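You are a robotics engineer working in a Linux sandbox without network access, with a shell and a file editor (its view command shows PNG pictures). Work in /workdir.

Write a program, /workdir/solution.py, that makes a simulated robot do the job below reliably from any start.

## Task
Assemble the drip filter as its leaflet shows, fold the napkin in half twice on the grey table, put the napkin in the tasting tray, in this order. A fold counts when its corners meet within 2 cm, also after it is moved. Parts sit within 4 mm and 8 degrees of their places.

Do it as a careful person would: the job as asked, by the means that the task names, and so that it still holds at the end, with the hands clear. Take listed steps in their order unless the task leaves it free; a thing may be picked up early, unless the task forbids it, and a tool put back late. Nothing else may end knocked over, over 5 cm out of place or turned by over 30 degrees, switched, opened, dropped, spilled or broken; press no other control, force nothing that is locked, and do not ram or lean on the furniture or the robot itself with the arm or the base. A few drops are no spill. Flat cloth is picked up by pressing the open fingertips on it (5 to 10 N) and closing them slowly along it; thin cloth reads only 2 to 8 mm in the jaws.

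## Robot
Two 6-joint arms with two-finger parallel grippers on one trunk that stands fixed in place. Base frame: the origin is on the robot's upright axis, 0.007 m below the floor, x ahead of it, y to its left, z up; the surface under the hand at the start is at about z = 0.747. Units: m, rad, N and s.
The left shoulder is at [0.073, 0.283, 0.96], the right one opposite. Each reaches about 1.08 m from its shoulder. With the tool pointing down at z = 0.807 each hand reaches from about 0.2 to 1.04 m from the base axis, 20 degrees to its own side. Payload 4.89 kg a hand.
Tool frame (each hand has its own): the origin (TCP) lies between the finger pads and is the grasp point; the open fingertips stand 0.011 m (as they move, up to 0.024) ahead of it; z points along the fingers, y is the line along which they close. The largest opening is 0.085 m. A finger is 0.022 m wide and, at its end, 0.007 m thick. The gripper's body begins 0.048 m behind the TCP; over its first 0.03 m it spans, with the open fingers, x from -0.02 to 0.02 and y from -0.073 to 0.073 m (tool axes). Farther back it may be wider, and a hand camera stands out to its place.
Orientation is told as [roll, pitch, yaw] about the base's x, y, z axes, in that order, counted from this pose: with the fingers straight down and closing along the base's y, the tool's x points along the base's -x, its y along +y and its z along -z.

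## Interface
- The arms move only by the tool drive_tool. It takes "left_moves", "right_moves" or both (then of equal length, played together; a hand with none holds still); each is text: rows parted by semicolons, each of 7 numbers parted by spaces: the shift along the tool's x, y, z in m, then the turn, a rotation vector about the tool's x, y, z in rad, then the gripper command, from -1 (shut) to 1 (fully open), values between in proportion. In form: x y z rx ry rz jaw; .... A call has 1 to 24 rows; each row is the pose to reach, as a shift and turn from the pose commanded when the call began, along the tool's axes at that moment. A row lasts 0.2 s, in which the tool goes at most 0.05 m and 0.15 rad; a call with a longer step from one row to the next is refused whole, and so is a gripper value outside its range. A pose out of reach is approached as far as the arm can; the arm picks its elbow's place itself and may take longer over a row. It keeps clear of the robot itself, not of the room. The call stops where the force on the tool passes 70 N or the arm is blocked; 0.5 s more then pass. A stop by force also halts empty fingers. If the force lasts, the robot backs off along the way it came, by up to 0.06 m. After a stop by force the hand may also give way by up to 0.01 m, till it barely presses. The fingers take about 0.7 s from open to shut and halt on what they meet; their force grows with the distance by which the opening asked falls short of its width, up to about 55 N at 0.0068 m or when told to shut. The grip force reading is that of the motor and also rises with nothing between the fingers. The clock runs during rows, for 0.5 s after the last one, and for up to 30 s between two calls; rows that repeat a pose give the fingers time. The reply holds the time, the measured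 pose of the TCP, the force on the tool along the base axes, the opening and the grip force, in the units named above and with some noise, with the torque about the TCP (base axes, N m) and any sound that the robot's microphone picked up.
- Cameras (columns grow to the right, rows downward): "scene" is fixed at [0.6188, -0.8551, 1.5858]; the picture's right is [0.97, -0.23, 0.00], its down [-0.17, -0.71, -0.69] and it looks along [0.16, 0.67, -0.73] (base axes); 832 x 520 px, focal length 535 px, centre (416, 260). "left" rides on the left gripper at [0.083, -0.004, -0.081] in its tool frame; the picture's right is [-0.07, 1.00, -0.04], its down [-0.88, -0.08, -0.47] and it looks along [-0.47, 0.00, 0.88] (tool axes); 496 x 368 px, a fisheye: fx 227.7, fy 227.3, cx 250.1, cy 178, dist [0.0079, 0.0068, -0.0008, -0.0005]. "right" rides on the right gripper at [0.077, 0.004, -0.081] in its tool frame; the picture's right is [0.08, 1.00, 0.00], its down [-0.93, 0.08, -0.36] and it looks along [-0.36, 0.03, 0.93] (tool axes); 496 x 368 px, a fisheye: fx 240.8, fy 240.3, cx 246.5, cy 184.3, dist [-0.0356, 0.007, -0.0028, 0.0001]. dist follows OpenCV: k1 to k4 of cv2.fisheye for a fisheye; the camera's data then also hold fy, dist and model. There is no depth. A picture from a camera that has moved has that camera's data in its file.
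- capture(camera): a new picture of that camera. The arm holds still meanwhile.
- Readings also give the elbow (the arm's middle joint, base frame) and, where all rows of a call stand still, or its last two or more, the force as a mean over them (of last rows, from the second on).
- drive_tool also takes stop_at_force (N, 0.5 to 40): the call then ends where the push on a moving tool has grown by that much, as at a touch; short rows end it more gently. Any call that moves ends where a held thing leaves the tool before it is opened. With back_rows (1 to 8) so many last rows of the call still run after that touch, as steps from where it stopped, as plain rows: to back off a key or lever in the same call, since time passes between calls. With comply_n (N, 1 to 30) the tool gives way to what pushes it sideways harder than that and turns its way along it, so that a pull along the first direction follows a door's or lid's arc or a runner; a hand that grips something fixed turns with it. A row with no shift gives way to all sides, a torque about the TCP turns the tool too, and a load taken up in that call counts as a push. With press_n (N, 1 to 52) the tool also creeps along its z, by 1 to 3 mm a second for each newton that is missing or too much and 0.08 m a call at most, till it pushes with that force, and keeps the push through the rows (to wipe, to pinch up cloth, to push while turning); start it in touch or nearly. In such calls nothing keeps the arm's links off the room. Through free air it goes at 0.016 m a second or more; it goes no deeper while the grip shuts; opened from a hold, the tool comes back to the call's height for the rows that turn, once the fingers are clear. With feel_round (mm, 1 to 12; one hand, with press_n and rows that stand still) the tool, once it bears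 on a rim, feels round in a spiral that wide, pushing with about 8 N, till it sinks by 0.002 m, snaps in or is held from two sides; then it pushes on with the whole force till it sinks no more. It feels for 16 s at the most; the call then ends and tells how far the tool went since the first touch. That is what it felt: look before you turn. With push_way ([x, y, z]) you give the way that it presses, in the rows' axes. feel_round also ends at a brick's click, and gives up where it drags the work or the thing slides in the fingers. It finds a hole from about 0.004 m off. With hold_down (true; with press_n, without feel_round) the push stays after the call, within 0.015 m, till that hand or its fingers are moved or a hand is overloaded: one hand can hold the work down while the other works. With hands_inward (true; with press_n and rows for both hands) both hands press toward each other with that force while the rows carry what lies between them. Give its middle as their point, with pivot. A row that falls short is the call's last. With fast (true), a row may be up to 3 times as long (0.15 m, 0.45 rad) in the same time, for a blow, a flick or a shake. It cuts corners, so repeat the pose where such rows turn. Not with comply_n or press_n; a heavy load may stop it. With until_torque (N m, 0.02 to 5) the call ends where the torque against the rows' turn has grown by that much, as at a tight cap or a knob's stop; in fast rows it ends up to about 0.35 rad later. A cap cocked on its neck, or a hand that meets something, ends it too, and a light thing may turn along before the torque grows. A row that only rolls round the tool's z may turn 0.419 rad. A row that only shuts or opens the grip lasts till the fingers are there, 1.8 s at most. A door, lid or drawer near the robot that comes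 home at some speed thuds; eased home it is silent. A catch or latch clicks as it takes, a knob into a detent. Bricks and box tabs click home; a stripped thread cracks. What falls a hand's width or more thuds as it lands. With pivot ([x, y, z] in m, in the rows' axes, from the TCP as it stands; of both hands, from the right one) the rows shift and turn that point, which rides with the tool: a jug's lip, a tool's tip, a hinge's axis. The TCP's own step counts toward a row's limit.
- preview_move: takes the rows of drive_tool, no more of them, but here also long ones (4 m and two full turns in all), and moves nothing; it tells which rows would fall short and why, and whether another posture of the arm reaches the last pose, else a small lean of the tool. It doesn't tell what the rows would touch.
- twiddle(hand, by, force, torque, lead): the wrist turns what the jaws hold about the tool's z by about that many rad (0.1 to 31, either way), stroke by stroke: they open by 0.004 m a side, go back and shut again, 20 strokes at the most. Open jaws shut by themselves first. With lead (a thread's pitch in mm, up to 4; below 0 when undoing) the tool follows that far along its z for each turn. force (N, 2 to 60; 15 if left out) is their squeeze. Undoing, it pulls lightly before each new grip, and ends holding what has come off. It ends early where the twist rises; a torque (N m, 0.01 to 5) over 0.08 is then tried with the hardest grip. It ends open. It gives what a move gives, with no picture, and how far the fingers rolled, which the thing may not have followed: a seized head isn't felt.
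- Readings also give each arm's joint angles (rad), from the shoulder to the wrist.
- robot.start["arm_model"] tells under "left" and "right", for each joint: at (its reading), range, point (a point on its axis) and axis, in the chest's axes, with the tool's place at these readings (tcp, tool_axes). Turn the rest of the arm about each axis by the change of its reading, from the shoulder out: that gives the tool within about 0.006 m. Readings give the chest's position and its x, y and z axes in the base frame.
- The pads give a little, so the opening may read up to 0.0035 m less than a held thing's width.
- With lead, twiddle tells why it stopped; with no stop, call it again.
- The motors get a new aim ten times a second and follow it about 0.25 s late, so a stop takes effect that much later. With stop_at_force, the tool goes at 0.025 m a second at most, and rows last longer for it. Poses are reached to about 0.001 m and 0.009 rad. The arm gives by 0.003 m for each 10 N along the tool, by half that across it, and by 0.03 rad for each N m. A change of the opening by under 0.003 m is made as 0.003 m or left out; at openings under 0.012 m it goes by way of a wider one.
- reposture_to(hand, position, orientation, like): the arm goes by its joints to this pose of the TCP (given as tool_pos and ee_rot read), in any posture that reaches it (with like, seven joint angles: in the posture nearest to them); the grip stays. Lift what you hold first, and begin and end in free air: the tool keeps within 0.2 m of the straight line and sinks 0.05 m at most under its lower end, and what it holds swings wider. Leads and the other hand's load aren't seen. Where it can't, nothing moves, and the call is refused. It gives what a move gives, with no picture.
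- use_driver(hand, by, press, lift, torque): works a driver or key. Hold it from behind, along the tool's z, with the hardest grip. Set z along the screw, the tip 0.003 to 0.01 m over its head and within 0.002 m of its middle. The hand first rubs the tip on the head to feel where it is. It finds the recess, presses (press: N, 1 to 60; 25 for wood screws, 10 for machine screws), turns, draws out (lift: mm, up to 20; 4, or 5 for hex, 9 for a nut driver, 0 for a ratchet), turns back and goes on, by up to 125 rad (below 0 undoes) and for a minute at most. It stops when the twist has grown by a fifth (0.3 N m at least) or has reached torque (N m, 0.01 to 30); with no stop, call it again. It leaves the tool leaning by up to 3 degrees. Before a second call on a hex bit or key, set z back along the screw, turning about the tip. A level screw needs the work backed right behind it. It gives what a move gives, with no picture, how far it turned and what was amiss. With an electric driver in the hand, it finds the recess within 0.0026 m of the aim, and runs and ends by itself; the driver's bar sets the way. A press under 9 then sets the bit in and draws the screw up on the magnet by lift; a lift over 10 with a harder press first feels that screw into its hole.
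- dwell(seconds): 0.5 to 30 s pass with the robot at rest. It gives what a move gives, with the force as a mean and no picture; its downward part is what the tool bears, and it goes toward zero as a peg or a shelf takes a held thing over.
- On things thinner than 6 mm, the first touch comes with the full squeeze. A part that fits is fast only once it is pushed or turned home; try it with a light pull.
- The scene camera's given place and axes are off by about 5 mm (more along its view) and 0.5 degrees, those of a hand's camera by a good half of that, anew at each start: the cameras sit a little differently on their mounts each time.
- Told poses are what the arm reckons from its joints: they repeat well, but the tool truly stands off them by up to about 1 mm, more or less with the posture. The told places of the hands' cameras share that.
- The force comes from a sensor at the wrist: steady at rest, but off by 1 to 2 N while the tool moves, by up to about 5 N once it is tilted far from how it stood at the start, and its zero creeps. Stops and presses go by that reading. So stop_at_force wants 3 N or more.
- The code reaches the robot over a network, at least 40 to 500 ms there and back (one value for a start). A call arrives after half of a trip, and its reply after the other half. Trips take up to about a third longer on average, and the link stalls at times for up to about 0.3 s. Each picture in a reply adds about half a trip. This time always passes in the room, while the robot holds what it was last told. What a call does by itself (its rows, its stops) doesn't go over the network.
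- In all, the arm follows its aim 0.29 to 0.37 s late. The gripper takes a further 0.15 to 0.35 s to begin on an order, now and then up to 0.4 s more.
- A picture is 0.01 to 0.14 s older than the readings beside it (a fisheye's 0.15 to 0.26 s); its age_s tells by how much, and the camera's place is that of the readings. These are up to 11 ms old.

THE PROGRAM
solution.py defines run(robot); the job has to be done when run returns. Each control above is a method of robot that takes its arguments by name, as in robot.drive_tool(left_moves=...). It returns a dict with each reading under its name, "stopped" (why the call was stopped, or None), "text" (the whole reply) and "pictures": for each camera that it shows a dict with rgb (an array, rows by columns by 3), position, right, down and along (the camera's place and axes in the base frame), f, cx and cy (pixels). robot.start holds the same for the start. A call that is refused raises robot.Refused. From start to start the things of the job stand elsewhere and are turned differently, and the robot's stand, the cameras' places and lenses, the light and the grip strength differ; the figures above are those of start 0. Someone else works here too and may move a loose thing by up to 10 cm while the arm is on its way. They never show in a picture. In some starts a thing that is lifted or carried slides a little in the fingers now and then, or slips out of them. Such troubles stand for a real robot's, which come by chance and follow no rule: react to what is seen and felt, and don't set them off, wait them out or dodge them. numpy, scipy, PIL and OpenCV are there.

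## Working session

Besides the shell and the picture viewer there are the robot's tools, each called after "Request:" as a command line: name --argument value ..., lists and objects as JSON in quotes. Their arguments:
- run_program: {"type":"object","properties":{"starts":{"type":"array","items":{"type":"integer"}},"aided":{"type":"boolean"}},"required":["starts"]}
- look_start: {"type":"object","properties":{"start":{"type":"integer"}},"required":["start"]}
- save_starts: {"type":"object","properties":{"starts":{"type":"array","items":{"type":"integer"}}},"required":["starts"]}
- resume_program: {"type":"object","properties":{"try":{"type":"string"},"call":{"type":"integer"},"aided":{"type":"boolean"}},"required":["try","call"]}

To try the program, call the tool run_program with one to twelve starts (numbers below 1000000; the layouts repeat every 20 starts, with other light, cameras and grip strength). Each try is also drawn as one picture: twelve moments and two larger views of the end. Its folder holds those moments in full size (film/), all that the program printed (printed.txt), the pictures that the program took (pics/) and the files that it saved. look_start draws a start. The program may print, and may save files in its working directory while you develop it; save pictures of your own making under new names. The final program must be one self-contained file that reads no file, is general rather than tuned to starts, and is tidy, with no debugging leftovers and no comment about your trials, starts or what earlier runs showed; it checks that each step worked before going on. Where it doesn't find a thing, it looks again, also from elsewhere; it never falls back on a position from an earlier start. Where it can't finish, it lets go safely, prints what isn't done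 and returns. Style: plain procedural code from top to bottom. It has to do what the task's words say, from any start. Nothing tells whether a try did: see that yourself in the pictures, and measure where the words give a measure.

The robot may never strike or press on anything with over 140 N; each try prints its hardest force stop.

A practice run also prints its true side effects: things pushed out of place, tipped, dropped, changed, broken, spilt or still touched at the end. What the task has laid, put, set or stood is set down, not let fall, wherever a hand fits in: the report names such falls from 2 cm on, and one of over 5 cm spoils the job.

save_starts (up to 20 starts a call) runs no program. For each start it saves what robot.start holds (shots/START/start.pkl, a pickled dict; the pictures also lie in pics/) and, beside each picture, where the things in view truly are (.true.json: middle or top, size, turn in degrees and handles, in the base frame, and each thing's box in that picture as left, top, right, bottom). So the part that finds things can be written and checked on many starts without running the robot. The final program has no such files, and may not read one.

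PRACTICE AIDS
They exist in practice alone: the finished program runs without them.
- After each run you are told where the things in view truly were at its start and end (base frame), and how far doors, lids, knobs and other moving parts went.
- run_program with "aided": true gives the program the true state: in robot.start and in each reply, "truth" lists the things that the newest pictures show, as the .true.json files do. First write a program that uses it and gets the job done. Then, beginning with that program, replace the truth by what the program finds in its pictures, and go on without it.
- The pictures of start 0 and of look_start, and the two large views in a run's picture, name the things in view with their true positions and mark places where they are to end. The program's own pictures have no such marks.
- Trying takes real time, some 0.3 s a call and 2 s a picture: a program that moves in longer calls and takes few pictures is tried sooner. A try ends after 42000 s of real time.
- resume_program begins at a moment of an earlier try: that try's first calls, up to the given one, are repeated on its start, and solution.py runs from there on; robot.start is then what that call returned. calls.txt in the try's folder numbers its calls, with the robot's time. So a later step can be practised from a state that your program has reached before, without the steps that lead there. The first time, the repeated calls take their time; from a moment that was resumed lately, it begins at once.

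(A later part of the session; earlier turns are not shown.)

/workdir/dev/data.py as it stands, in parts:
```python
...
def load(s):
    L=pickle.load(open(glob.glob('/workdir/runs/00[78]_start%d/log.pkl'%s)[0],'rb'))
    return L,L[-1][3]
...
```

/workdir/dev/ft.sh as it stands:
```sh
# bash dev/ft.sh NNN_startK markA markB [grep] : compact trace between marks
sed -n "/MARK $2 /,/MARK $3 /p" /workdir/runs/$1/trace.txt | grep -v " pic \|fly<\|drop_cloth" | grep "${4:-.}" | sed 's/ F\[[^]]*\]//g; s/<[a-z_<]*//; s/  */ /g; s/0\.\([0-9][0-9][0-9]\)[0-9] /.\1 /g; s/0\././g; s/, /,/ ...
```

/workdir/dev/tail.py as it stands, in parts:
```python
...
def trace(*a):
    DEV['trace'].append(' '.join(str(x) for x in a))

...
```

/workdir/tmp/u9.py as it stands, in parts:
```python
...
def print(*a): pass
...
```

View /workdir/tmp/a.png

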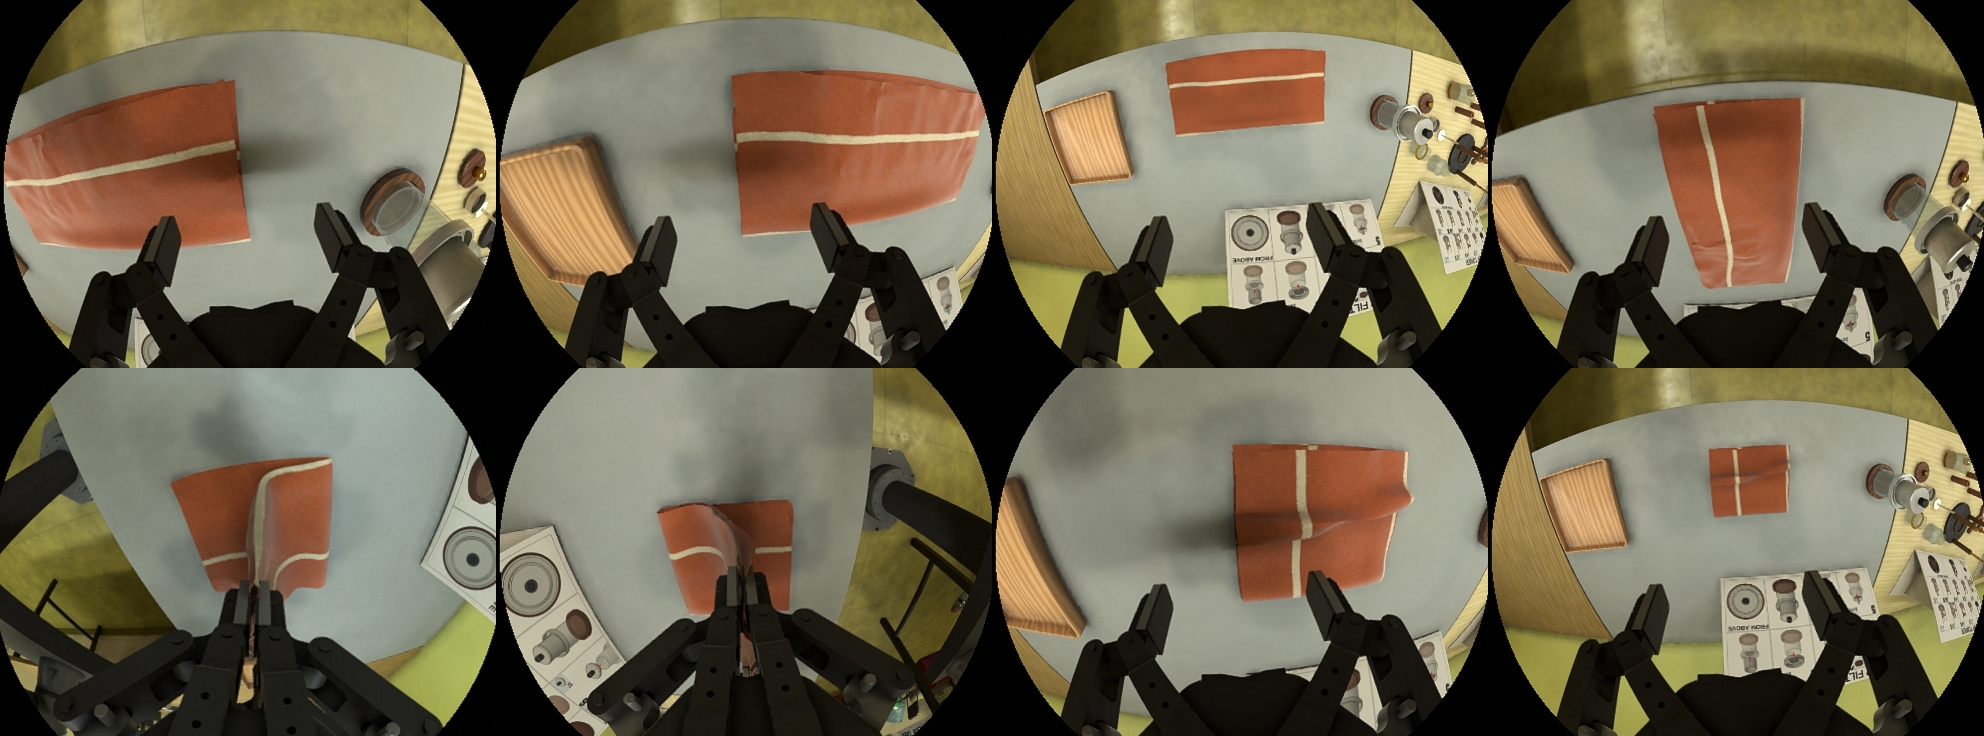

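```bash
cd /workdir && sed -n '/^def feel_front/,$p' src/30_assembly.py
```

```text
def feel_front():
    """Set the frame exactly on the table's front edge by touching it with both hands."""
    touches = []
    for hand, y in zip(HANDS, (-0.2, -0.5)):
        fly(hand, tips_at(np.array([-0.024, y, -0.012]), attitude(0)), attitude(0), 0.0)
        need(move(hand, tool_pose(hand)[0] + (0.028, 0, 0), stop_at_force=3.5, step=0.003), "the table's edge wasn't felt")
        touches.append(at(fingertips(hand) + (0.011, 0, 0), 0))
        travel({hand: [(touches[-1] + (-0.025, 0, z), None, None) for z in (0.012, 0.12)]})
    print("front", touches)  #dev
    line = touches[0] - touches[1]
    world["origin"] = world["origin"] + world["axes"] @ (touches[0] - line * touches[0][1] / line[1])
    world["axes"] = turned(world["axes"], bearing(line) - np.pi / 2)


def find_table():
    """Find the table's edges by sight and its height by touch."""
    for ahead in (0.68, 0.75, 0.6):
        travel({hand: [(to_table((ahead, y, 1.1)), world["axes"].T @ attitude(0, -0.15), WIDE_OPEN)]
                for hand, y in zip(HANDS, (0.22, -0.38))})
        pictures = [look(hand) for hand in HANDS]
        if fit_table(pictures):
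            break
    else:
        need(False, "the grey table isn't to be seen")
    grid = level_grid((0.0, -0.7), (0.25, -0.42), 0.002)
    view, seen = tint_view(pictures[1], grid)
    bare = seen & (abs(blur(view, 1.5) @ (1, 0, -1)) < 0.12) & (abs(blur(view, 1.5) - blur(view, 8))[..., 0] < 0.08)
    room = cv2.distanceTransform(np.pad(np.uint8(bare), 1), cv2.DIST_L2, 3)[1:-1, 1:-1]
    xy = grid.reshape(-1, 3)[room.argmax()]
    move("right", at(xy, 0.055), attitude(0), 0.0)
    need(feel_down("right", at(xy, -0.005)) > 0, "the table top wasn't felt")
    world["origin"] = world["origin"] + UP * (tool_pose("right")[0][2] - tips_ahead(0) + 0.0005)
    move("right", at(xy, 0.12))
    fit_table(pictures)
    feel_front()
    return pictures


def survey_views():
    return [view_from(*view) for view in (
        ("right", (0.27, -0.5), 0.17, 0.0), ("right", (0.31, -0.3), 0.17, 1.5), ("right", (0.27, -0.26), 0.17, 2.9, -0.3),
        ("left", (0.19, -0.34), 0.17, 0.0), ("left", (0.19, -0.12), 0.17, 0.0), ("left", (0.31, -0.18), 0.17, -1.5),
        ("left", (0.2, -0.2), 0.17, -2.7))]


def look_for_tray():
    """Find the tray from above. Tells the picture that shows it."""
    for view in (((0.22, -0.8), 0.27, 0.0), ((0.2, -0.74), 0.3, 1.5), ((0.2, -0.8), 0.3, -1.5)):
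        if find_tray(picture := view_from("right", *view)):
            return picture
    need(False, "the tray isn't to be seen")


def note_part(name, foot):
    world["feet"][name] = foot
    world["things"][name] = (foot[:2], PARTS[name]["radius"] * world["scale"], foot[2] + PARTS[name]["height"] * world["scale"])


def survey():
    """Find the table and everything on it."""
    overview = find_table()
    world["wood"] = wood_redness(look_for_tray())
    pictures = survey_views()
    find_leaflet(overview + pictures)
    find_heap(overview + pictures)
    world["scale"] = kit_scale(pictures)
    feet, _ = find_parts(pictures, list(PARTS))
    for name, foot in calibrate(pictures, feet).items():
        note_part(name, foot)


def sight(picture, name):
    """Look for the part near where it is thought to stand, and note its place. Tells whether it is there."""
    foot, score = spot(picture, name, world["feet"][name], 0.015)
    print(name, "seen %.1f %.2f" % (1000 * length(foot - world["feet"][name]), score))  #dev
    if score < (0.2 if name == "glass" else 0.35):
        return False
    note_part(name, foot)
    return True


def follow_stack(shift):
    """Note that the stack has been moved by about so much, and take its new axis from a close look."""
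    for name in world["stacked"]:
        note_part(name, world["feet"][name] + shift)
    bearer = [name for name in world["stacked"] if name != "press"][-1]
    xy, _, top = world["things"][bearer]
    sight(view_from(BUILDER, xy, top + 0.04, 0.0), bearer)
    world["site"] = world["feet"][bearer][:2]


def search_again():
    """Look over the table again for the stack and for every part that is still loose."""
    if len(world["stacked"]) == 1:
        world["stacked"] = []
    names = [name for name in PARTS if name not in world["stacked"]]
    for _ in range(2):
        pictures = survey_views()
        if world["stacked"] and length(shift := stack_shift(pictures)) > 0.003:
            follow_stack(shift)
        feet, scores = find_parts(pictures, names)
        missing = [name for name in names if scores[name] < (0.06 if name == "glass" else 0.22)]
        if not missing:
            break
    need(not missing, "not to be seen standing on the table: " + ", ".join(missing))
    for name in names:
        note_part(name, refine(pictures, name, feet[name]))


# ---------------------------------------------------------------- handling the filter's parts

BUILDER = "left"

# How each part is held, at the kit's nominal size: the width between the pads, how far the grip
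# lies beside the part's axis (where a rim is pinched), the heights of the gripped face's top and
# of the fingertips, and the play that the fingers have on each side when they come and go.
GRIPS = {
    "coaster": [dict(width=0.012, aside=0.037, top=0.012, tips=0.006, play=0.006)],
    "glass": [dict(width=0.064, aside=0.0, top=0.078, tips=0.046, play=0.008)],
    "plate": [dict(width=0.080, aside=0.0, top=0.0165, tips=0.003, play=0.008),
              dict(width=0.0045, aside=0.0377, top=0.0165, tips=0.012, play=0.005)],
    "cup": [dict(width=0.055, aside=0.0, top=0.050, tips=0.020, play=0.008)],
    "press": [dict(width=0.0135, aside=0.0, top=0.040, tips=0.030, play=0.006)],
    "lid": [dict(width=0.018, aside=0.0, top=0.028, tips=0.014, play=0.008)],
}


def grip_offset(grip, axes):
    """From the part's foot to the TCP of a hand that holds it with these axes."""
    sine, cosine, depth = abs(axes[2, 0]) + 1e-6, -axes[2, 2], grip["top"] - grip["tips"]
    if grip["aside"]:
        forward = 0.011 * cosine - (min(depth / sine, 0.022) * cosine - depth * sine / cosine) / 2
    else:
        forward = (depth - 0.011 * sine) / 2 * sine / cosine + 0.004 * sine
    return (at(forward * unit(axes[:2, 2]), grip["tips"] + 0.011 * sine)
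            + axes @ (0, grip["aside"], -tips_ahead(grip["width"])))


def best_yaw(hand, name, foot, grip):
    """The merit of the roomiest way for this hand to hold the part there with this grip, and the tool's axes."""
    outward, best = bearing(foot - shoulder(hand)), (-np.inf, None)
    for turn in np.arange(-3, 3.1, 0.2):
        axes = attitude(outward + turn, grip["lean"])
        place = foot + grip_offset(grip, axes)
        if reaches(hand, place, axes) and reaches(hand, place + 0.025 * UP, axes):
            room = room_left(arm_balls(hand, place, axes, grip["free"]), [name] + world["stacked"] * bool(foot[2]))
            merit = 40 * min(room, 0.012) + 100 * min(room, 0.002) - 2 * abs(grip["lean"]) - 0.02 * abs(turn)
            best = max(best, (merit, axes), key=first)
    return best


def best_grip(hand, name, least_lean, most_lean):
    """The merit of the most upright and roomy grip by which this hand can take the part, and that grip."""
    fitting = [grip for grip in GRIPS[name] if grip["width"] * world["scale"] < WIDE_OPEN - 0.003]
    sized = {key: value * world["scale"] for key, value in fitting[world["missed"].count(name) % len(fitting)].items()}
    sized.update(hand=hand, free=min(sized["width"] + 2 * sized["play"], WIDE_OPEN))
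    best = (-np.inf, None)
    for lean in sorted(np.arange(least_lean, most_lean + 0.01, 0.08), key=abs):
        for aside in {sized["aside"], -sized["aside"]} if best[0] < 0.6 - 2 * abs(lean) else ():
            grip = dict(sized, lean=lean, aside=aside)
            merit, grip["axes"] = best_yaw(hand, name, world["feet"][name], grip)
            best = max(best, (merit, grip), key=first)
    return best


def holds(grip):
    return finger_gap(grip["hand"]) > max(grip["width"] - 0.0038, 0.0008)


def clear_above(name, grip):
    """How far the hand rises from its grip till the fingertips are well above the part."""
    return UP * (PARTS[name]["height"] * world["scale"] - grip["tips"] + 0.025)


def let_go(name, grip):
    """Open the fingers, in the cup only by a little, and rise clear of the part."""
    hand = grip["hand"]
    place, axes = tool_pose(hand)
    move(hand, place + UP * (0.004 if name == "press" and place[2] > 0.1 else 0.001))
    work_fingers(hand, grip["width"] + 0.003 if name == "press" else grip["free"])
    risen = place + clear_above(name, grip)
    travel({hand: [(risen - 0.015 * UP, None, None), (pull_into_reach(hand, risen, axes), None, None)]}, step=0.015)
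    move(hand, gap=max(grip["free"], 0.06))


def take(name, grip):
    """Grip the part that the hand hovers over. Tells the way from its foot to the TCP, or None if that failed."""
    hand, foot = grip["hand"], world["feet"][name]
    place = foot + grip_offset(grip, grip["axes"])
    move(hand, gap=grip["free"])
    move(hand, at(place, tool_pose(hand)[0][2] - 0.004), grip["axes"])
    if grip["aside"]:
        high = feel_down(hand, place)
        move(hand, tool_pose(hand)[0] + 0.0008 * UP)
    else:
        high = feel_down(hand, place + 0.005 * UP) + 0.005
    if high < 0.003:
        work_fingers(hand, grip["width"])
        move(hand, gap=max(grip["width"] - 0.0065, 0))
        if holds(grip):
            place, axes = tool_pose(hand)
            if grip["aside"]:
                return place - spot(look(hand), name, foot, 0.008)[0]
            return place - foot - axes[:, 1] * ((place - foot) @ axes[:, 1])
    world["missed"].append(name)
    let_go(name, grip)
    return None


def seat(name, grip, offset, target, axes):
    """Lower the held part onto the target; where it stops on a rim, try places round about."""
    hand, tries = grip["hand"], []
    shifts = [radius * heading(bearing(axes[:, 0]) + turn * np.pi / 3) for radius in (0.0014, 0.0028) for turn in (0, 3, 1, 4, 2, 5)]
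    for shift in [(0, 0)] + shifts + [None]:
        back_to_best = shift is None or (len(tries) > 1 and np.ptp([high for high, _ in tries]) > 0.002)
        place = min(tries, key=first)[1] if back_to_best else target + offset + at(shift, 0)
        if tries:
            move(hand, tool_pose(hand)[0] + 0.008 * UP)
        move(hand, at(place, tool_pose(hand)[0][2]), axes)
        if not holds(grip):
            return
        tries.append((feel_down(hand, place), place))
        print("%s %.1f" % ("HIGH" if target[2] else "put", 1000 * tries[-1][0]))  #dev
        if back_to_best or tries[-1][0] < 0.0018 or not target[2] or not holds(grip):
            return


def bring(name, grip, target):
    """Take the part and stand it on the target. Tells whether its place is known afterward."""
    hand, axes = grip["hand"], grip["axes"]
    park(other(hand))
    hover = world["feet"][name] + grip_offset(dict(grip, aside=0), axes) + clear_above(name, grip)
    fly(hand, pull_into_reach(hand, hover, axes), axes, max(grip["free"], 0.06))
    if not sight(look(hand), name):
        return False
    offset = take(name, grip)
    if offset is None:
        return False
    del world["things"][name]
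    load = np.c_[(PARTS[name]["radius"] * world["scale"] * ROUND[::9] - offset) @ axes, np.full(8, 0.004)]
    axes = best_yaw(hand, name, target, grip)[1]
    offset = axes @ grip["axes"].T @ offset
    move(hand, tool_pose(hand)[0] + (0.055 if name == "press" and world["feet"][name][2] else 0.012) * UP, step=0.008)
    if holds(grip):
        glide(hand, target + offset + UP * (0.07 if name == "press" and target[2] else 0.02), axes, load=load)
    stack_stands = True
    if holds(grip) and target[2]:
        picture = look(hand)
        stack_stands = any(spot(picture, below, world["feet"][below], 0.004)[1] > 0.2 for below in world["stacked"])
    if holds(grip) and not stack_stands:
        target = world["feet"][name]
        axes, offset = grip["axes"], grip["axes"] @ axes.T @ offset
        glide(hand, target + offset + 0.02 * UP, axes, load=load)
    if holds(grip):
        seat(name, grip, offset, target, axes)
    foot = tool_pose(hand)[0] - tool_pose(hand)[1] @ axes.T @ offset
    note_part(name, at(foot, target[2] * (length((foot - target)[:2]) < 0.03)))
    let_go(name, grip)
    if name == "press" and world["feet"][name][2]:
        axes = attitude(bearing(foot - shoulder(hand)) - 2.4)
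        fly(hand, at(foot, PARTS["lid"]["foot"] + 0.06) - 0.07 * axes[:, 0], axes)
    return stack_stands and sight(look(hand), name)


def free_spot(name, hands):
    """A clear place on the table that these hands reach upright, near to where the part stands."""
    best = (-np.inf, None)
    for foot in level_grid((0.06, -0.56), (0.34, -0.06), 0.02).reshape(-1, 3):
        if all(reaches(hand, at(foot, 0.13), attitude(0)) for hand in hands):
            room = min(room_left(np.array([[*foot, 0.0]]), [name]), length(foot[:2] - world["site"]) - 0.06)
            best = max(best, (min(room, 0.075) - 0.03 * length(foot - world["feet"][name]), foot), key=first)
    need(best[0] > PARTS[name]["radius"], "there is no room to put the %s down" % name)
    return best[1]


def choose_site():
    """A place for the stack at the table's left side, which leaves the arms room for the napkin."""
    options = []
    for foot in level_grid((0.12, -0.075), (0.3, -0.06), 0.01).reshape(-1, 3):
        disc = np.c_[foot + 0.046 * ROUND[::6], np.zeros(12)]
        if reaches(BUILDER, foot + (0.005, 0, 0.21), attitude(0)) and room_left(disc, PARTS) > 0.02:
            crowd = sum(length(foot - world["feet"][name]) < limit for name in list(PARTS)[1:] for limit in (0.1, 0.12))
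            options.append((foot[0] - 0.05 * crowd, foot[:2]))
    need(options, "there is no free place for the filter")
    return max(options, key=first)[1]


def put_aside(name):
    """Stand the part where the building hand can take it upright. Tells whether its place is known afterward."""
    merit, grip = max((best_grip(hand, name, -0.8, 0.8) for hand in HANDS),
                      key=lambda option: option[0] + 0.15 * bool(option[1] and option[1]["hand"] == BUILDER))
    need(merit > -3, "the %s is out of reach" % name)
    return bring(name, grip, free_spot(name, {grip["hand"], BUILDER}))


def stacking_grip(name):
    """A roomy grip for the building hand, as upright as the stack's distance allows, or None."""
    above = at(world["site"], 0.2)
    outward = bearing(above - shoulder(BUILDER))
    lean = next((lean for lean in np.arange(0, 0.6, 0.08) if reaches(BUILDER, above, attitude(outward, lean))), 0.6)
    leeway = 0 if name == "press" or lean else 0.16
    merit, grip = best_grip(BUILDER, name, lean - leeway, lean + leeway)
    return grip if merit + 2 * lean > -0.5 else None


def stack(name):
    """Put the part onto the stack; if it is far off or badly seated, or another is in its way, that is first put aside."""
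    for _ in range(10):
        target = at(world["site"], PARTS[name]["foot"] * world["scale"])
        if length(world["feet"][name] - target) < (0.008 if name == "coaster" else 0.003):
            world["stacked"].append(name)
            world["site"] = world["site"] + (world["feet"][name] - target)[:2] * {"glass": 0.5, "press": 0}.get(name, 1)
            return
        in_the_way = [n for n in list(PARTS)[1:] if name == "coaster" and length(world["feet"][n] - target) < 0.06 + PARTS[n]["radius"]]
        grip = None if in_the_way or world["feet"][name][2] else stacking_grip(name)
        if not (bring(name, grip, target) if grip else put_aside((in_the_way + [name])[0])):
            search_again()
            if name != "coaster" and not world["stacked"]:
                return
    need(False, "the %s won't go into its place" % name)


def assemble():
    """Stack the parts in the leaflet's order, each centred on the one that bears it."""
    world["site"] = choose_site()
    for _ in range(20):
        stack(list(PARTS)[len(world["stacked"])])
        if len(world["stacked"]) == len(PARTS):
            return
    need(False, "the glass won't go into its place")
```

```bash
cd /workdir && f(){ sed -n '/MARK assemble0/,/MARK serve_napkin0/p' runs/$1/trace.txt | awk '/:cup/{c=1} /:press/{if(c&&n>25)exit} c{n++;print}' | grep -v "fly<\|park" | sed 's/<[a-z_<:]*//; s/  */ /g; s/0\.\([0-9][0-9][0-9]\)[0-9] /.\1 /g; s/0\././g; s/, /,/g; s/stopped in.*force on the tool changed.*/touch/; s/^\([0-9]*\) [0-9]*s/\1/' | cut -c1-170 | head -$2; }; f 045_start122 70
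```

```text
106 take:cup L [ .155 -.376 .0974] g.072 F[.2,-1.3,-.6] 
107 take:cup L [ .155 -.377 .0934] g.072 F[-.2,-.9,-.6] 
108 feel_down L [ .154 -.375 .0403] g.072 F[-.4,-1.0,-.8] 
109 work_fingers L [ .154 -.376 .0443] g.057 F[.0,-.9,-1.0] 
110 take:cup L [ .154 -.376 .0444] g.056 F[.1,-.9,-.8] 
111 bring:cup L [ .154 -.376 .0563] g.056 F[.2,-.9,-1.7] 
112 glide L [ .289 -.073 .1521] g.056 F[-.3,-1.1,-1.4] 
113 pic 23 left look
114 seat:cup L [ .287 -.073 .1514] g.056 F[.0,-1.2,-1.5] 
115 feel_down L [ .287 -.073 .1481] g.056 F[.5,-1.1,-.4] touch
116 feel_down L [ .288 -.073 .1479] g.056 F[1.2,-1.2,-.5] touch
 # HIGH 14.7
117 seat:cup L [ .288 -.073 .156 ] g.056 F[-.1,-.9,-1.9] 
118 seat:cup L [ .286 -.073 .1559] g.056 F[.0,-.9,-1.7] 
119 feel_down L [ .286 -.073 .15 ] g.056 F[.0,-.7,.2] touch
120 feel_down L [ .286 -.073 .1499] g.056 F[.3,-.5,-.4] touch
 # HIGH 16.7
121 seat:cup L [ .286 -.073 .1579] g.056 F[-.2,-1.1,-1.9] 
122 seat:cup L [ .288 -.073 .1576] g.056 F[-.1,-1.0,-1.8] 
123 feel_down L [ .288 -.073 .1478] g.056 F[.7,-1.1,-.3] touch
124 feel_down L [ .288 -.073 .1478] g.056 F[.6,-.8,-.3] touch
 # HIGH 14.6
125 let_go:cup L [ .288 -.073 .1483] g.056 F[.3,-.6,-1.4] 
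126 work_fingers L [ .288 -.073 .1435] g.074 F[-.1,-.9,-.4] 
127 let_go:cup L [ .288 -.073 .2044] g.074 F[-.5,-.6,-1.1] 
128 let_go:cup L [ .288 -.073 .2042] g.074 F[-.5,-.7,-1.3] 
129 pic 24 left look
 # cup seen 2.6 .84
131 pic 25 left look
 # cup seen .2 .90
132 take:cup L [ .292 -.074 .1853] g.074 F[.0,-.6,-.9] 
133 take:cup L [ .291 -.074 .1814] g.074 F[-.3,-1.0,-1.0] 
134 feel_down L [ .291 -.074 .1284] g.074 F[.1,-1.1,-.6] 
135 work_fingers L [ .291 -.074 .1337] g.058 F[-.2,-.9,-.7] 
136 take:cup L [ .291 -.074 .1337] g.056 F[-.3,-.7,-.8] 
137 bring:cup L [ .291 -.074 .1454] g.056 F[-.1,-.9,-1.9] 
138 glide L [ .159 -.119 .0649] g.056 F[-.1,-1.0,-1.7] 
139 seat:cup L [ .159 -.12 .0653] g.056 F[.3,-.8,-1.5] 
140 feel_down L [ .160 -.119 .0445] g.056 F[-.1,-.8,.2] touch
 # put -.4
141 let_go:cup L [ .159 -.120 .0451] g.056 F[-.2,-.8,-1.4] 
142 work_fingers L [ .160 -.120 .0406] g.074 F[-.4,-.8,-.7] 
143 let_go:cup L [ .159 -.12 .1012] g.074 F[.0,-1.0,-1.0] 
144 let_go:cup L [ .159 -.120 .1011] g.074 F[.1,-.8,-1.0] 
145 pic 26 left look
 # cup seen .6 .82
147 pic 27 left look
 # cup seen .3 .78
148 take:cup L [ .160 -.119 .0962] g.074 F[-.1,-.8,-.9] 
149 take:cup L [ .16 -.119 .092 ] g.074 F[-.1,-1.1,-.7] 
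150 feel_down L [ .159 -.12 .0402] g.074 F[-.5,-.8,-.8] 
151 work_fingers L [ .160 -.119 .0451] g.057 F[.1,-.8,-1.0] 
152 take:cup L [ .160 -.119 .0452] g.056 F[.0,-.9,-.2] 
153 bring:cup L [ .159 -.12 .0569] g.056 F[-.1,-.8,-1.8] 
154 glide L [ .289 -.073 .1541] g.056 F[-.1,-.6,-1.3] 
155 pic 28 left look
156 seat:cup L [ .289 -.073 .1537] g.056 F[.0,-.8,-1.5] 
157 feel_down L [ .289 -.073 .1372] g.056 F[-.5,-.9,-.1] touch
158 feel_down L [ .289 -.073 .1372] g.056 F[-.2,-1.0,-.2] touch
 # HIGH 3.2
159 seat:cup L [ .289 -.074 .1449] g.056 F[-.5,-1.1,-2.1] 
160 seat:cup L [ .287 -.072 .1456] g.056 F[-.2,-.9,-1.9] 
161 feel_down L [ .287 -.072 .1395] g.056 F[.1,-1.3,-.6] touch
162 feel_down L [ .287 -.072 .1387] g.056 F[-.3,-1.0,-1.3] touch
163 feel_down L [ .287 -.073 .1378] g.056 F[-.1,-1.4,-1.0] touch
 # HIGH 3.8
164 seat:cup L [ .287 -.073 .1458] g.056 F[.0,-1.3,-2.0] 
165 seat:cup L [ .290 -.074 .1462] g.056 F[-.2,-1.0,-2.1] 
166 feel_down L [ .290 -.074 .1363] g.056 F[-.3,-1.6,-1.2] touch
167 feel_down L [ .291 -.074 .1359] g.056 F[-.2,-1.0,-1.4] touch
```

```bash
cd /workdir && cat > tmp/mv.py <<'E'
import glob,pickle,numpy as np,re
n=0; lost={}
for d in sorted(glob.glob('/workdir/runs/03[67]_*')+glob.glob('/workdir/runs/04*')):
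    try: m=pickle.load(open(d+'/marks.pkl','rb'))
    except Exception: continue
    if 'assemble0' not in m: continue
    n+=1; a,b=m['assemble0'][2],m['end'][2]
    key=lambda t:np.array(t.get('centre',t.get('top')))[:2]
    dt=np.linalg.norm(key(a['tasting tray'])-key(b['tasting tray']))
    dn=np.linalg.norm(key(a['napkin'])-key(m['serve_napkin0'][2]['napkin'])) if 'serve_napkin0' in m else 0
    if dt>.005 or dn>.01: print(d[-12:],'tray %.3f napkin %.3f'%(dt,dn))
    for l in open(d+'/trace.txt'):
        if 'held thing left' in l:
            k=re.search(r':(\w+)',l.split()[2]); k=k[1] if k else l.split()[2]; lost[k]=lost.get(k,0)+1
print(n,lost)
E
python3 tmp/mv.py
```

```text
/037_start43 tray 0.000 napkin 0.030
/041_start71 tray 0.022 napkin 0.000
/042_start81 tray 0.006 napkin 0.000
/042_start83 tray 0.000 napkin 0.012
044_start103 tray 0.000 napkin 0.050
045_start123 tray 0.000 napkin 0.099
82 {'lid': 3, 'pinch<pinch_corners<lay_out': 1, 'plate': 7, 'carry_edge<lift_corners<lay_out': 9, 'grip_edge<fold_over<wrapped': 1, 'pinch<pinch_corner<<genexpr>': 42, 'coaster': 5, 'carry_edge<drag_across<lay_out': 2, 'lift_corners<lay_out<wrapped': 14, 'press': 1, 'glass': 2}
```

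```bash
cd /workdir && cat build.sh && ./build.sh && wc -l solution.py && grep -n "print\|#dev\|truth\|open(\|pickle\|snap\|start [0-9]\|trial" solution.py; awk 'length>140' solution.py | wc -l; sed -n '/^def other/,/^def view_from/p' solution.py
```

```text
#!/bin/bash
# ./build.sh [dev [experiment.py]] ; lines marked #dev are left out of the plain build
cd /workdir
if [ -n "$1" ]; then cat src/*.py dev/tail.py $2 > solution.py; else cat src/*.py | grep -v '#dev' > solution.py; fi
python3 -m py_compile solution.py
1592 solution.py
547:    """For each trial place of the part's foot, the contrast across its edges."""
1570:    """Run a step. Tells whether it went through, and prints why if it didn't."""
1574:        print("Giving up:", complaint)
1588:        print("Not done: the filter isn't assembled, and the napkin is neither folded nor in the tray.")
1590:        print("Not done: the napkin doesn't lie folded in the tray.")
4
def other(hand):
    return HANDS[hand == "left"]


# ---------------------------------------------------------------- pictures

def look(hand):
    """A picture from this hand's camera, with the hand's pose, all in the base frame."""
    picture = dict(world["robot"].capture(camera=hand)["pictures"][hand])
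    place, axes = tool_pose(hand)
    picture.update(hand=hand, tcp=world["origin"] + world["axes"] @ place, tool=world["axes"] @ axes,
                   gap=finger_gap(hand), log=np.log(picture["rgb"].astype(np.float32) + 8))
    return picture


def camera_pose(picture):
    """The camera's place and axes, with the error of its mount taken out."""
    mount = world["mounts"][picture["hand"]]
    axes = world["axes"].T @ np.stack([picture["right"], picture["down"], picture["along"]], 1)
    return to_table(picture["position"]) + axes @ mount[:3], axes @ Rotation.from_rotvec(mount[3:]).as_matrix()


def project(picture, points):
    place, axes = camera_pose(picture)
    local = (points - place) @ axes
    off_axis = np.maximum(length(local[..., :2]), 1e-9)
    angle = np.arctan2(off_axis, local[..., 2])
    bent = angle * np.polyval([*picture["dist"][::-1], 1.0], angle ** 2)
    return local[..., :2] * (bent / off_axis)[..., None] * (picture["f"], picture["fy"]) + (picture["cx"], picture["cy"])


def in_view(picture, points):
    """Which points lie inside the picture and aren't hidden by the camera's own gripper."""
    rows, columns = picture["rgb"].shape[:2]
    off = project(picture, points) - (columns / 2, rows / 2)
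    seen = (abs(off[..., 0]) < columns / 2 - 3) & (abs(off[..., 1]) < rows / 2 - 3) & (length(off) < 0.49 * columns)
    tcp, tool = to_table(picture["tcp"]), world["axes"].T @ picture["tool"]
    eye, local = (camera_pose(picture)[0] - tcp) @ tool, (points - tcp) @ tool
    for face in (0.014, 0.0, -0.014):
        share = (eye[0] - face) / np.maximum(eye[0] - local[..., 0], 1e-6)
        y, z = (eye[k] + share * (local[..., k] - eye[k]) for k in (1, 2))
        behind = tips_ahead(picture["gap"]) + 0.003 - z
        outward = abs(y) - picture["gap"] / 2
        seen &= ~((share < 1) & (behind > 0) & (outward < np.minimum(0.012 + 0.6 * behind, 0.05))
                  & ((outward > -0.004) | (behind > 0.05)))
    return seen


def sample(image, pixels):
    flat = pixels.reshape(-1, pixels.shape[-2], 2).astype(np.float32)
    values = cv2.remap(image, flat[..., 0], flat[..., 1], cv2.INTER_LINEAR, borderMode=cv2.BORDER_REPLICATE)
    return values.reshape(pixels.shape[:-1] + image.shape[2:])


def level_grid(low, high, step, z=0.0):
    """Points of a level rectangle; rows run along x, columns along y."""
    x, y = np.meshgrid(np.arange(low[0], high[0], step), np.arange(low[1], high[1], step), indexing="ij")
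    return np.stack([x, y, np.full_like(x, z)], -1)


def plan_view(picture, grid):
    """The logarithm of the colour at the points of a level grid, and which of them are seen."""
    rows, columns = grid.shape[:2]
    step = grid[1, 0, 0] - grid[0, 0, 0]
    sparse = level_grid(grid[0, 0] - 2.5 * step, grid[-1, -1] + 8 * step, 4 * step, grid[0, 0, 2])
    layers = np.dstack([project(picture, sparse), in_view(picture, sparse)]).astype(np.float32)
    layers = cv2.resize(layers, None, fx=4, fy=4)[4:4 + rows, 4:4 + columns]
    return sample(picture["log"], layers[..., :2]), layers[..., 2] > 0.8


def blur(image, sigma):
    return cv2.GaussianBlur(image.astype(np.float32), (0, 0), sigma)


def best_line(evidence, grid, angles, low, high):
    """Direction of the normal and distance from the origin of the line that gathers the most evidence."""
    xy, weights = grid[evidence != 0][:, :2], evidence[evidence != 0]
    bins = int((high - low) / 0.001)
    votes = np.array([np.histogram(xy @ heading(a), bins, (low, high), weights=weights)[0] for a in angles])
    votes = cv2.GaussianBlur(votes, (0, 1), 2.5)
    i, j = np.unravel_index(votes.argmax(), votes.shape)
    return angles[i], low + (j + 0.5) * (high - low) / bins, votes[i, j] * (grid[1, 0, 0] - grid[0, 0, 0]) ** 2 / 0.001


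# ---------------------------------------------------------------- the grey table and the leaflet

def fit_table(pictures):
    """Put the frame on the corner between the front edge and the dark seam to the next table."""
    world["origin"], world["axes"] = at((0, 0), world["origin"][2]), np.eye(3)
    grid = level_grid((0.35, -0.55), (1.1, 0.75), 0.002)
    views = [plan_view(picture, grid) for picture in pictures]
    rise = sum(seen * np.clip(np.gradient(blur(view[..., 2], 1.0), axis=0), -0.12, 0.12) / 0.12 for view, seen in views)
    yaw, front, edge = best_line(rise * (grid[..., 1] < 0.1), grid, np.arange(-0.5, 0.5, 0.003), 0.35, 0.85)
    depth = grid[..., :2] @ heading(yaw) - front
    dark = sum(seen * np.clip(cv2.morphologyEx(blur(view[..., 1], 0.7), cv2.MORPH_BLACKHAT, np.ones((1, 11))) - 0.08, 0, 0.25)
               for view, seen in views) / 0.25
    _, side, seam = best_line(dark * (depth > 0.01) * (depth < 0.38), grid,
                              yaw + np.pi / 2 + np.arange(-0.002, 0.0021, 0.002), -0.1, 0.65)
    world["axes"] = Rotation.from_euler("z", yaw).as_matrix()
    world["origin"] = world["origin"] + world["axes"] @ (front, side - 0.003, 0)
    return min(edge, seam) > 0.0004


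def find_leaflet(pictures):
    """The leaflet's foot: the first long step up in brightness behind the working area."""
    grid = level_grid((0.3, -0.6), (0.6, -0.02), 0.002)
    rise = np.zeros(grid.shape[:2])
    for picture in pictures:
        view, seen = plan_view(picture, grid)
        red = cv2.morphologyEx(blur(view[..., 0], 0.7), cv2.MORPH_CLOSE, np.ones((7, 1)))
        rise += seen * np.clip(np.gradient(red, axis=0), -0.05, 0.05)
    angle, distance, _ = best_line(rise, grid - (0, -0.3, 0), np.arange(-0.3, 0.3, 0.005), 0.33, 0.57)
    world["leaflet"] = (heading(angle) * distance + (0, -0.3), heading(angle))


# ---------------------------------------------------------------- the napkin and the tray by their colours

TRAY_RIM, TRAY_FLOOR = 0.028, 0.005


def tint_view(picture, grid):
    """A plan view in which the grey table's colour is zero, and what of it is seen."""
    view, seen = plan_view(picture, level_grid((0.01, -0.94), (0.5, -0.01), 0.006))
    warmth = view[seen] @ (1, 0, -1)
    grey = np.median(view[seen][warmth < np.percentile(warmth, 25) + 0.06], 0)
    view, seen = plan_view(picture, grid)
    return view - grey, seen


def largest_patch(mask):
    """The largest connected patch of a mask, with its holes filled."""
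    outlines = cv2.findContours(np.uint8(mask), cv2.RETR_EXTERNAL, cv2.CHAIN_APPROX_NONE)[0]
    patch = np.zeros(mask.shape, np.uint8)
    if outlines:
        cv2.drawContours(patch, [max(outlines, key=cv2.contourArea)], 0, 1, -1)
    return patch > 0


def morph(mask, operation, size):
    return cv2.morphologyEx(np.uint8(mask), operation, cv2.getStructuringElement(cv2.MORPH_ELLIPSE, (size, size))) > 0


def note_patch(name, points, top):
    """Enter a flat thing among the obstacles as a set of small cylinders."""
    cells = np.unique(np.round(points[:, :2] / 0.02), axis=0) * 0.02
    world["things"][name] = (cells[:, None], 0.008, top)


def find_heap(pictures):
    """Note where the crumpled napkin lies."""
    grid = level_grid((0.0, -0.75), (0.5, -0.2), 0.002, 0.01)
    views = [tint_view(picture, grid) for picture in pictures]
    votes = sum(seen * np.sign(view @ (1, -1, 0) - 0.38) for view, seen in views)
    heap = largest_patch(morph(morph(votes > 0, cv2.MORPH_CLOSE, 9), cv2.MORPH_OPEN, 9))
    need(heap.sum() > 1500, "the napkin isn't to be seen")
    note_patch("napkin", grid[heap], 0.04)


def tray_margin(points):
    """How far inside the tray's outline these points lie."""
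    middle, yaw, size = world["tray"]
    return size / 2 - abs((points - middle) @ heading(yaw + np.array([0, np.pi / 2])).T).max(-1)


def find_tray(picture):
    """Note the middle, yaw and size of the tray's rim, in a picture from above it. Tells whether it was found."""
    grid = level_grid((-0.02, -0.95), (0.5, -0.55), 0.001, TRAY_RIM)
    view, seen = tint_view(picture, grid)
    view = blur(view, 1.0)
    eye = camera_pose(picture)[0]
    beyond = eye + (grid - eye) * eye[2] / (eye[2] - TRAY_RIM)
    cloth = morph(morph(view @ (1, -1, 0) > world["wood"] + 0.2, cv2.MORPH_OPEN, 15), cv2.MORPH_DILATE, 15) & (tray_margin(grid[..., :2]) < 0)
    wood = seen & (view @ (1, 0, -1) > 0.16) & ~cloth & (beyond[..., 0] > 0.004) & (beyond[..., 1] > -0.943)
    points = grid[largest_patch(morph(wood, cv2.MORPH_OPEN, 21))]
    if len(points) < 20000:
        return False
    middle, size, angle = cv2.minAreaRect(np.float32(points[:, :2]))
    if max(size) > 1.15 * min(size):
        return False
    world["tray"] = (np.array(middle), wrap(4 * np.radians(angle)) / 4, min(size))
    note_patch("tray", points[tray_margin(points[:, :2]) < 0.01], TRAY_RIM)
    return True


def wood_redness(picture):
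    """How red the empty tray is, to tell the napkin from it later."""
    middle = world["tray"][0]
    return np.median(tint_view(picture, level_grid(middle - 0.08, middle + 0.08, 0.002))[0] @ (1, -1, 0))


# ---------------------------------------------------------------- finding the filter's parts

# In the leaflet's order, at the kit's nominal size: outer radius, height, height of the foot in the
# finished stack, and the circular edges (radius, height) by which each part is known.
PARTS = {
    "coaster": dict(radius=0.043, height=0.013, foot=0.0, edges=[(0.043, 0.0122), (0.0337, 0.0112)]),
    "glass": dict(radius=0.032, height=0.078, foot=0.006,
                  edges=[(0.032, 0.078), (0.0285, 0.078), (0.032, 0.001), (0.032, 0.0135)]),
    "plate": dict(radius=0.040, height=0.017, foot=0.0775, edges=[(0.040, 0.0163), (0.037, 0.0163), (0.0295, 0.0105)]),
    "cup": dict(radius=0.0275, height=0.050, foot=0.0852, edges=[(0.0277, 0.050), (0.0243, 0.050)]),
    "press": dict(radius=0.023, height=0.040, foot=0.087, edges=[(0.0232, 0.003), (0.0062, 0.039)]),
    "lid": dict(radius=0.029, height=0.028, foot=0.129, edges=[(0.0275, 0.0103), (0.029, 0.008), (0.0086, 0.026)]),
}
ROUND = np.c_[heading(np.linspace(0, 2 * np.pi, 72, endpoint=False)), np.zeros(72)]


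def edge_field(picture, grid):
    """Edge directions as doubled angles, with a strength that levels off just above the picture's grain."""
    view, seen = plan_view(picture, grid)
    dx, dy = np.gradient(blur(view, 0.8), axis=(0, 1))
    power = (dx ** 2 + dy ** 2).sum(-1)
    weight = seen / (power + (3 * np.median(power[seen]) if seen.any() else 0) + 1e-6)
    return np.float32((dx ** 2 - dy ** 2).sum(-1) * weight), np.float32((2 * dx * dy).sum(-1) * weight), np.float32(seen)


def part_score(picture, name, grid, scale):
    """Maps of how well the part's edges show (0 to 1) if it stood at each grid point, and how much of it is in view."""
    step = grid[1, 0, 0] - grid[0, 0, 0]
    matches, shares = [], []
    for radius, height in np.array(PARTS[name]["edges"]) * scale:
        cosine, sine, seen = edge_field(picture, grid + UP * height)
        span = int(radius / step) + 3
        x, y = np.mgrid[-span:span + 1, -span:span + 1]
        ring = np.exp(-(np.hypot(x, y) - radius / step) ** 2 / 0.5)
        ring, twice = ring / ring.sum(), 2 * np.arctan2(y, x)
        shares.append(cv2.filter2D(seen, -1, ring))
        match = cv2.filter2D(cosine, -1, ring * np.cos(twice)) + cv2.filter2D(sine, -1, ring * np.sin(twice))
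        matches.append(np.maximum(match, 0) / np.maximum(shares[-1], 0.45))
    return np.exp(np.mean(np.log(np.array(matches) + 0.1), 0)) - 0.1, np.mean(shares, 0)


def tint_share(pictures, grid, mix, least, most):
    """In what share of the views a mix of the colour channels lies this far above the table's."""
    total, weight = 0.0, 0.2
    for picture in pictures:
        view, seen = plan_view(picture, grid + 0.012 * UP)
        if seen.any():
            tint = blur(view @ mix, 2.5)
            tint -= np.median(tint[seen])
            total, weight = total + (seen & (tint > least) & (tint < most)), weight + seen
    return blur(total / weight, 0.015 / (grid[1, 0, 0] - grid[0, 0, 0]))


def joint_score(pictures, name, grid, scale):
    """The part's score over several views, which may disagree by a few millimetres."""
    total, weight = 0.0, 0.3
    for picture in pictures:
        score, share = part_score(picture, name, grid, scale)
        total, weight = total + cv2.dilate(score, np.ones((3, 3))) * share ** 2, weight + share ** 2
    score = blur(total / weight, 0.8)
    if name == "glass":
        return score * tint_share(pictures, grid, (-1.3, 2, -0.7), 0.035, 0.3)
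    red = tint_share(pictures, grid, (1, -1, 0), 0.12, np.inf)
    return score * ((red > 0.4) == (name == "coaster"))


def edge_strength(pictures, name, feet, scale=None, axes=np.eye(3)):
    """For each trial place of the part's foot, the contrast across its edges."""
    edges = np.array(PARTS[name]["edges"]) * (scale or world["scale"])
    outline = (edges[:, 0, None, None] * ROUND + edges[:, 1, None, None] * UP) @ axes.T
    total = np.zeros(len(feet))
    for picture in pictures:
        pixels = project(picture, feet[:, None, None] + outline)
        normal = unit(np.roll(pixels, 1, 2) - np.roll(pixels, -1, 2))[..., ::-1] * (0.6, -0.6)
        contrast = length(sample(picture["log"], pixels + normal) - sample(picture["log"], pixels - normal))
        total += (np.sqrt(contrast) * in_view(picture, feet.mean(0) + outline) * edges[:, :1]).sum((1, 2))
    return total


def refine(pictures, name, foot, span=0.003):
    """The best place of the part's foot near this one, at the same height."""
    for step in (span / 5, span / 20):
        feet = foot + level_grid((-5, -5), (5.5, 5.5), 1).reshape(-1, 3) * step
        foot = feet[edge_strength(pictures, name, feet).argmax()]
    return foot


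def spot(picture, name, near, within):
    """Where the part stands, if within this distance of a place, and how well it shows there."""
    reach = within + 1.3 * PARTS[name]["radius"]
    grid = level_grid(near[:2] - reach, near[:2] + reach, 0.0008, near[2])
    score = part_score(picture, name, grid, world["scale"])[0] * (length(grid - near) <= within)
    return refine([picture], name, grid.reshape(-1, 3)[score.argmax()], 0.002), score.max()


def search_area():
    """A grid over the table's left part, and where on it a part can stand."""
    grid = level_grid((-0.03, -0.62), (0.54, 0.05), 0.0012)
    foot, inward = world["leaflet"]
    return grid, (grid[..., 0] > 0.005) & (grid[..., 1] < 0) & ((grid[..., :2] - foot) @ inward < -0.015)


def kit_scale(pictures):
    """The size of this kit, from the coaster: the round, red-brown thing."""
    grid, free = search_area()
    score = sum(joint_score(pictures, "coaster", grid[::2, ::2], scale) for scale in (0.95, 1.05))
    near = grid[::2, ::2].reshape(-1, 3)[(score * free[::2, ::2]).argmax()]
    grid = level_grid(near[:2] - 0.06, near[:2] + 0.06, 0.001)
    return max(np.arange(0.86, 1.16, 0.01),
               key=lambda scale: sum(part_score(picture, "coaster", grid, scale)[0].max() for picture in pictures))


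def find_parts(pictures, names):
    """Give each of these parts its own place on the table, the clearest first; also tell how well each shows."""
    grid, free = search_area()
    if "coaster" not in names:
        free &= length(grid - world["feet"]["coaster"]) > 0.055
    maps = {name: joint_score(pictures, name, grid, world["scale"]) * free for name in names}
    feet, scores = {}, {}
    while maps:
        name = max(maps, key=lambda n: maps[n].max())
        score = maps.pop(name)
        feet[name], scores[name] = grid.reshape(-1, 3)[score.argmax()], score.max()
        for other in maps:
            maps[other] *= length(grid - feet[name]) > 0.9 * (PARTS[name]["radius"] + PARTS[other]["radius"])
    return feet, scores


def stack_shift(pictures):
    """How far the stack has been moved as a whole."""
    near = world["feet"]["coaster"]
    grid = level_grid(near - 0.16, near + 0.16, 0.0012)
    score = sum(part_score(picture, name, grid + UP * world["feet"][name][2], world["scale"])[0]
                for picture in pictures for name in world["stacked"])
    return grid.reshape(-1, 3)[blur(score, 1.0).argmax()] - near


def calibrate(pictures, feet):
    """Fit the cameras' mounts and the kit's scale so that all views agree on where the parts stand."""
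    names = list(feet)
    for span in (0.007, 0.002):
        sights = []
        for picture in pictures:
            for i, name in enumerate(names):
                rim = UP * PARTS[name]["edges"][0][1] * world["scale"]
                ray = feet[name] + rim - camera_pose(picture)[0]
                if unit(ray)[2] < -0.55 and in_view(picture, feet[name] + rim + PARTS[name]["radius"] * ROUND).mean() > 0.8:
                    sights.append((picture, i, rim, project(picture, refine([picture], name, feet[name], span) + rim)))

        def misfit(values):
            world["mounts"] = dict(zip(HANDS, values[:12].reshape(2, 6)))
            errors = [project(picture, at(values[12 + 2 * i:], 0) + rim) - pixel for picture, i, rim, pixel in sights]
            return np.concatenate(errors + [values[:12] / np.tile([0.008] * 3 + [0.016] * 3, 2)])

        guess = np.concatenate([world["mounts"][hand] for hand in HANDS] + [feet[name][:2] for name in names])
        values = least_squares(misfit, guess, loss="soft_l1", f_scale=0.4, x_scale=0.001).x
        misfit(values)
        feet = {name: at(values[12 + 2 * i:], 0) for i, name in enumerate(names)}
        world["scale"] = max(world["scale"] + np.arange(-0.03, 0.03, 0.003),
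                             key=lambda s: sum(edge_strength(pictures, n, feet[n][None], s)[0] for n in names))
    return feet


# ---------------------------------------------------------------- looking over the table

def view_from(hand, xy, height, yaw, lean=0.0):
```

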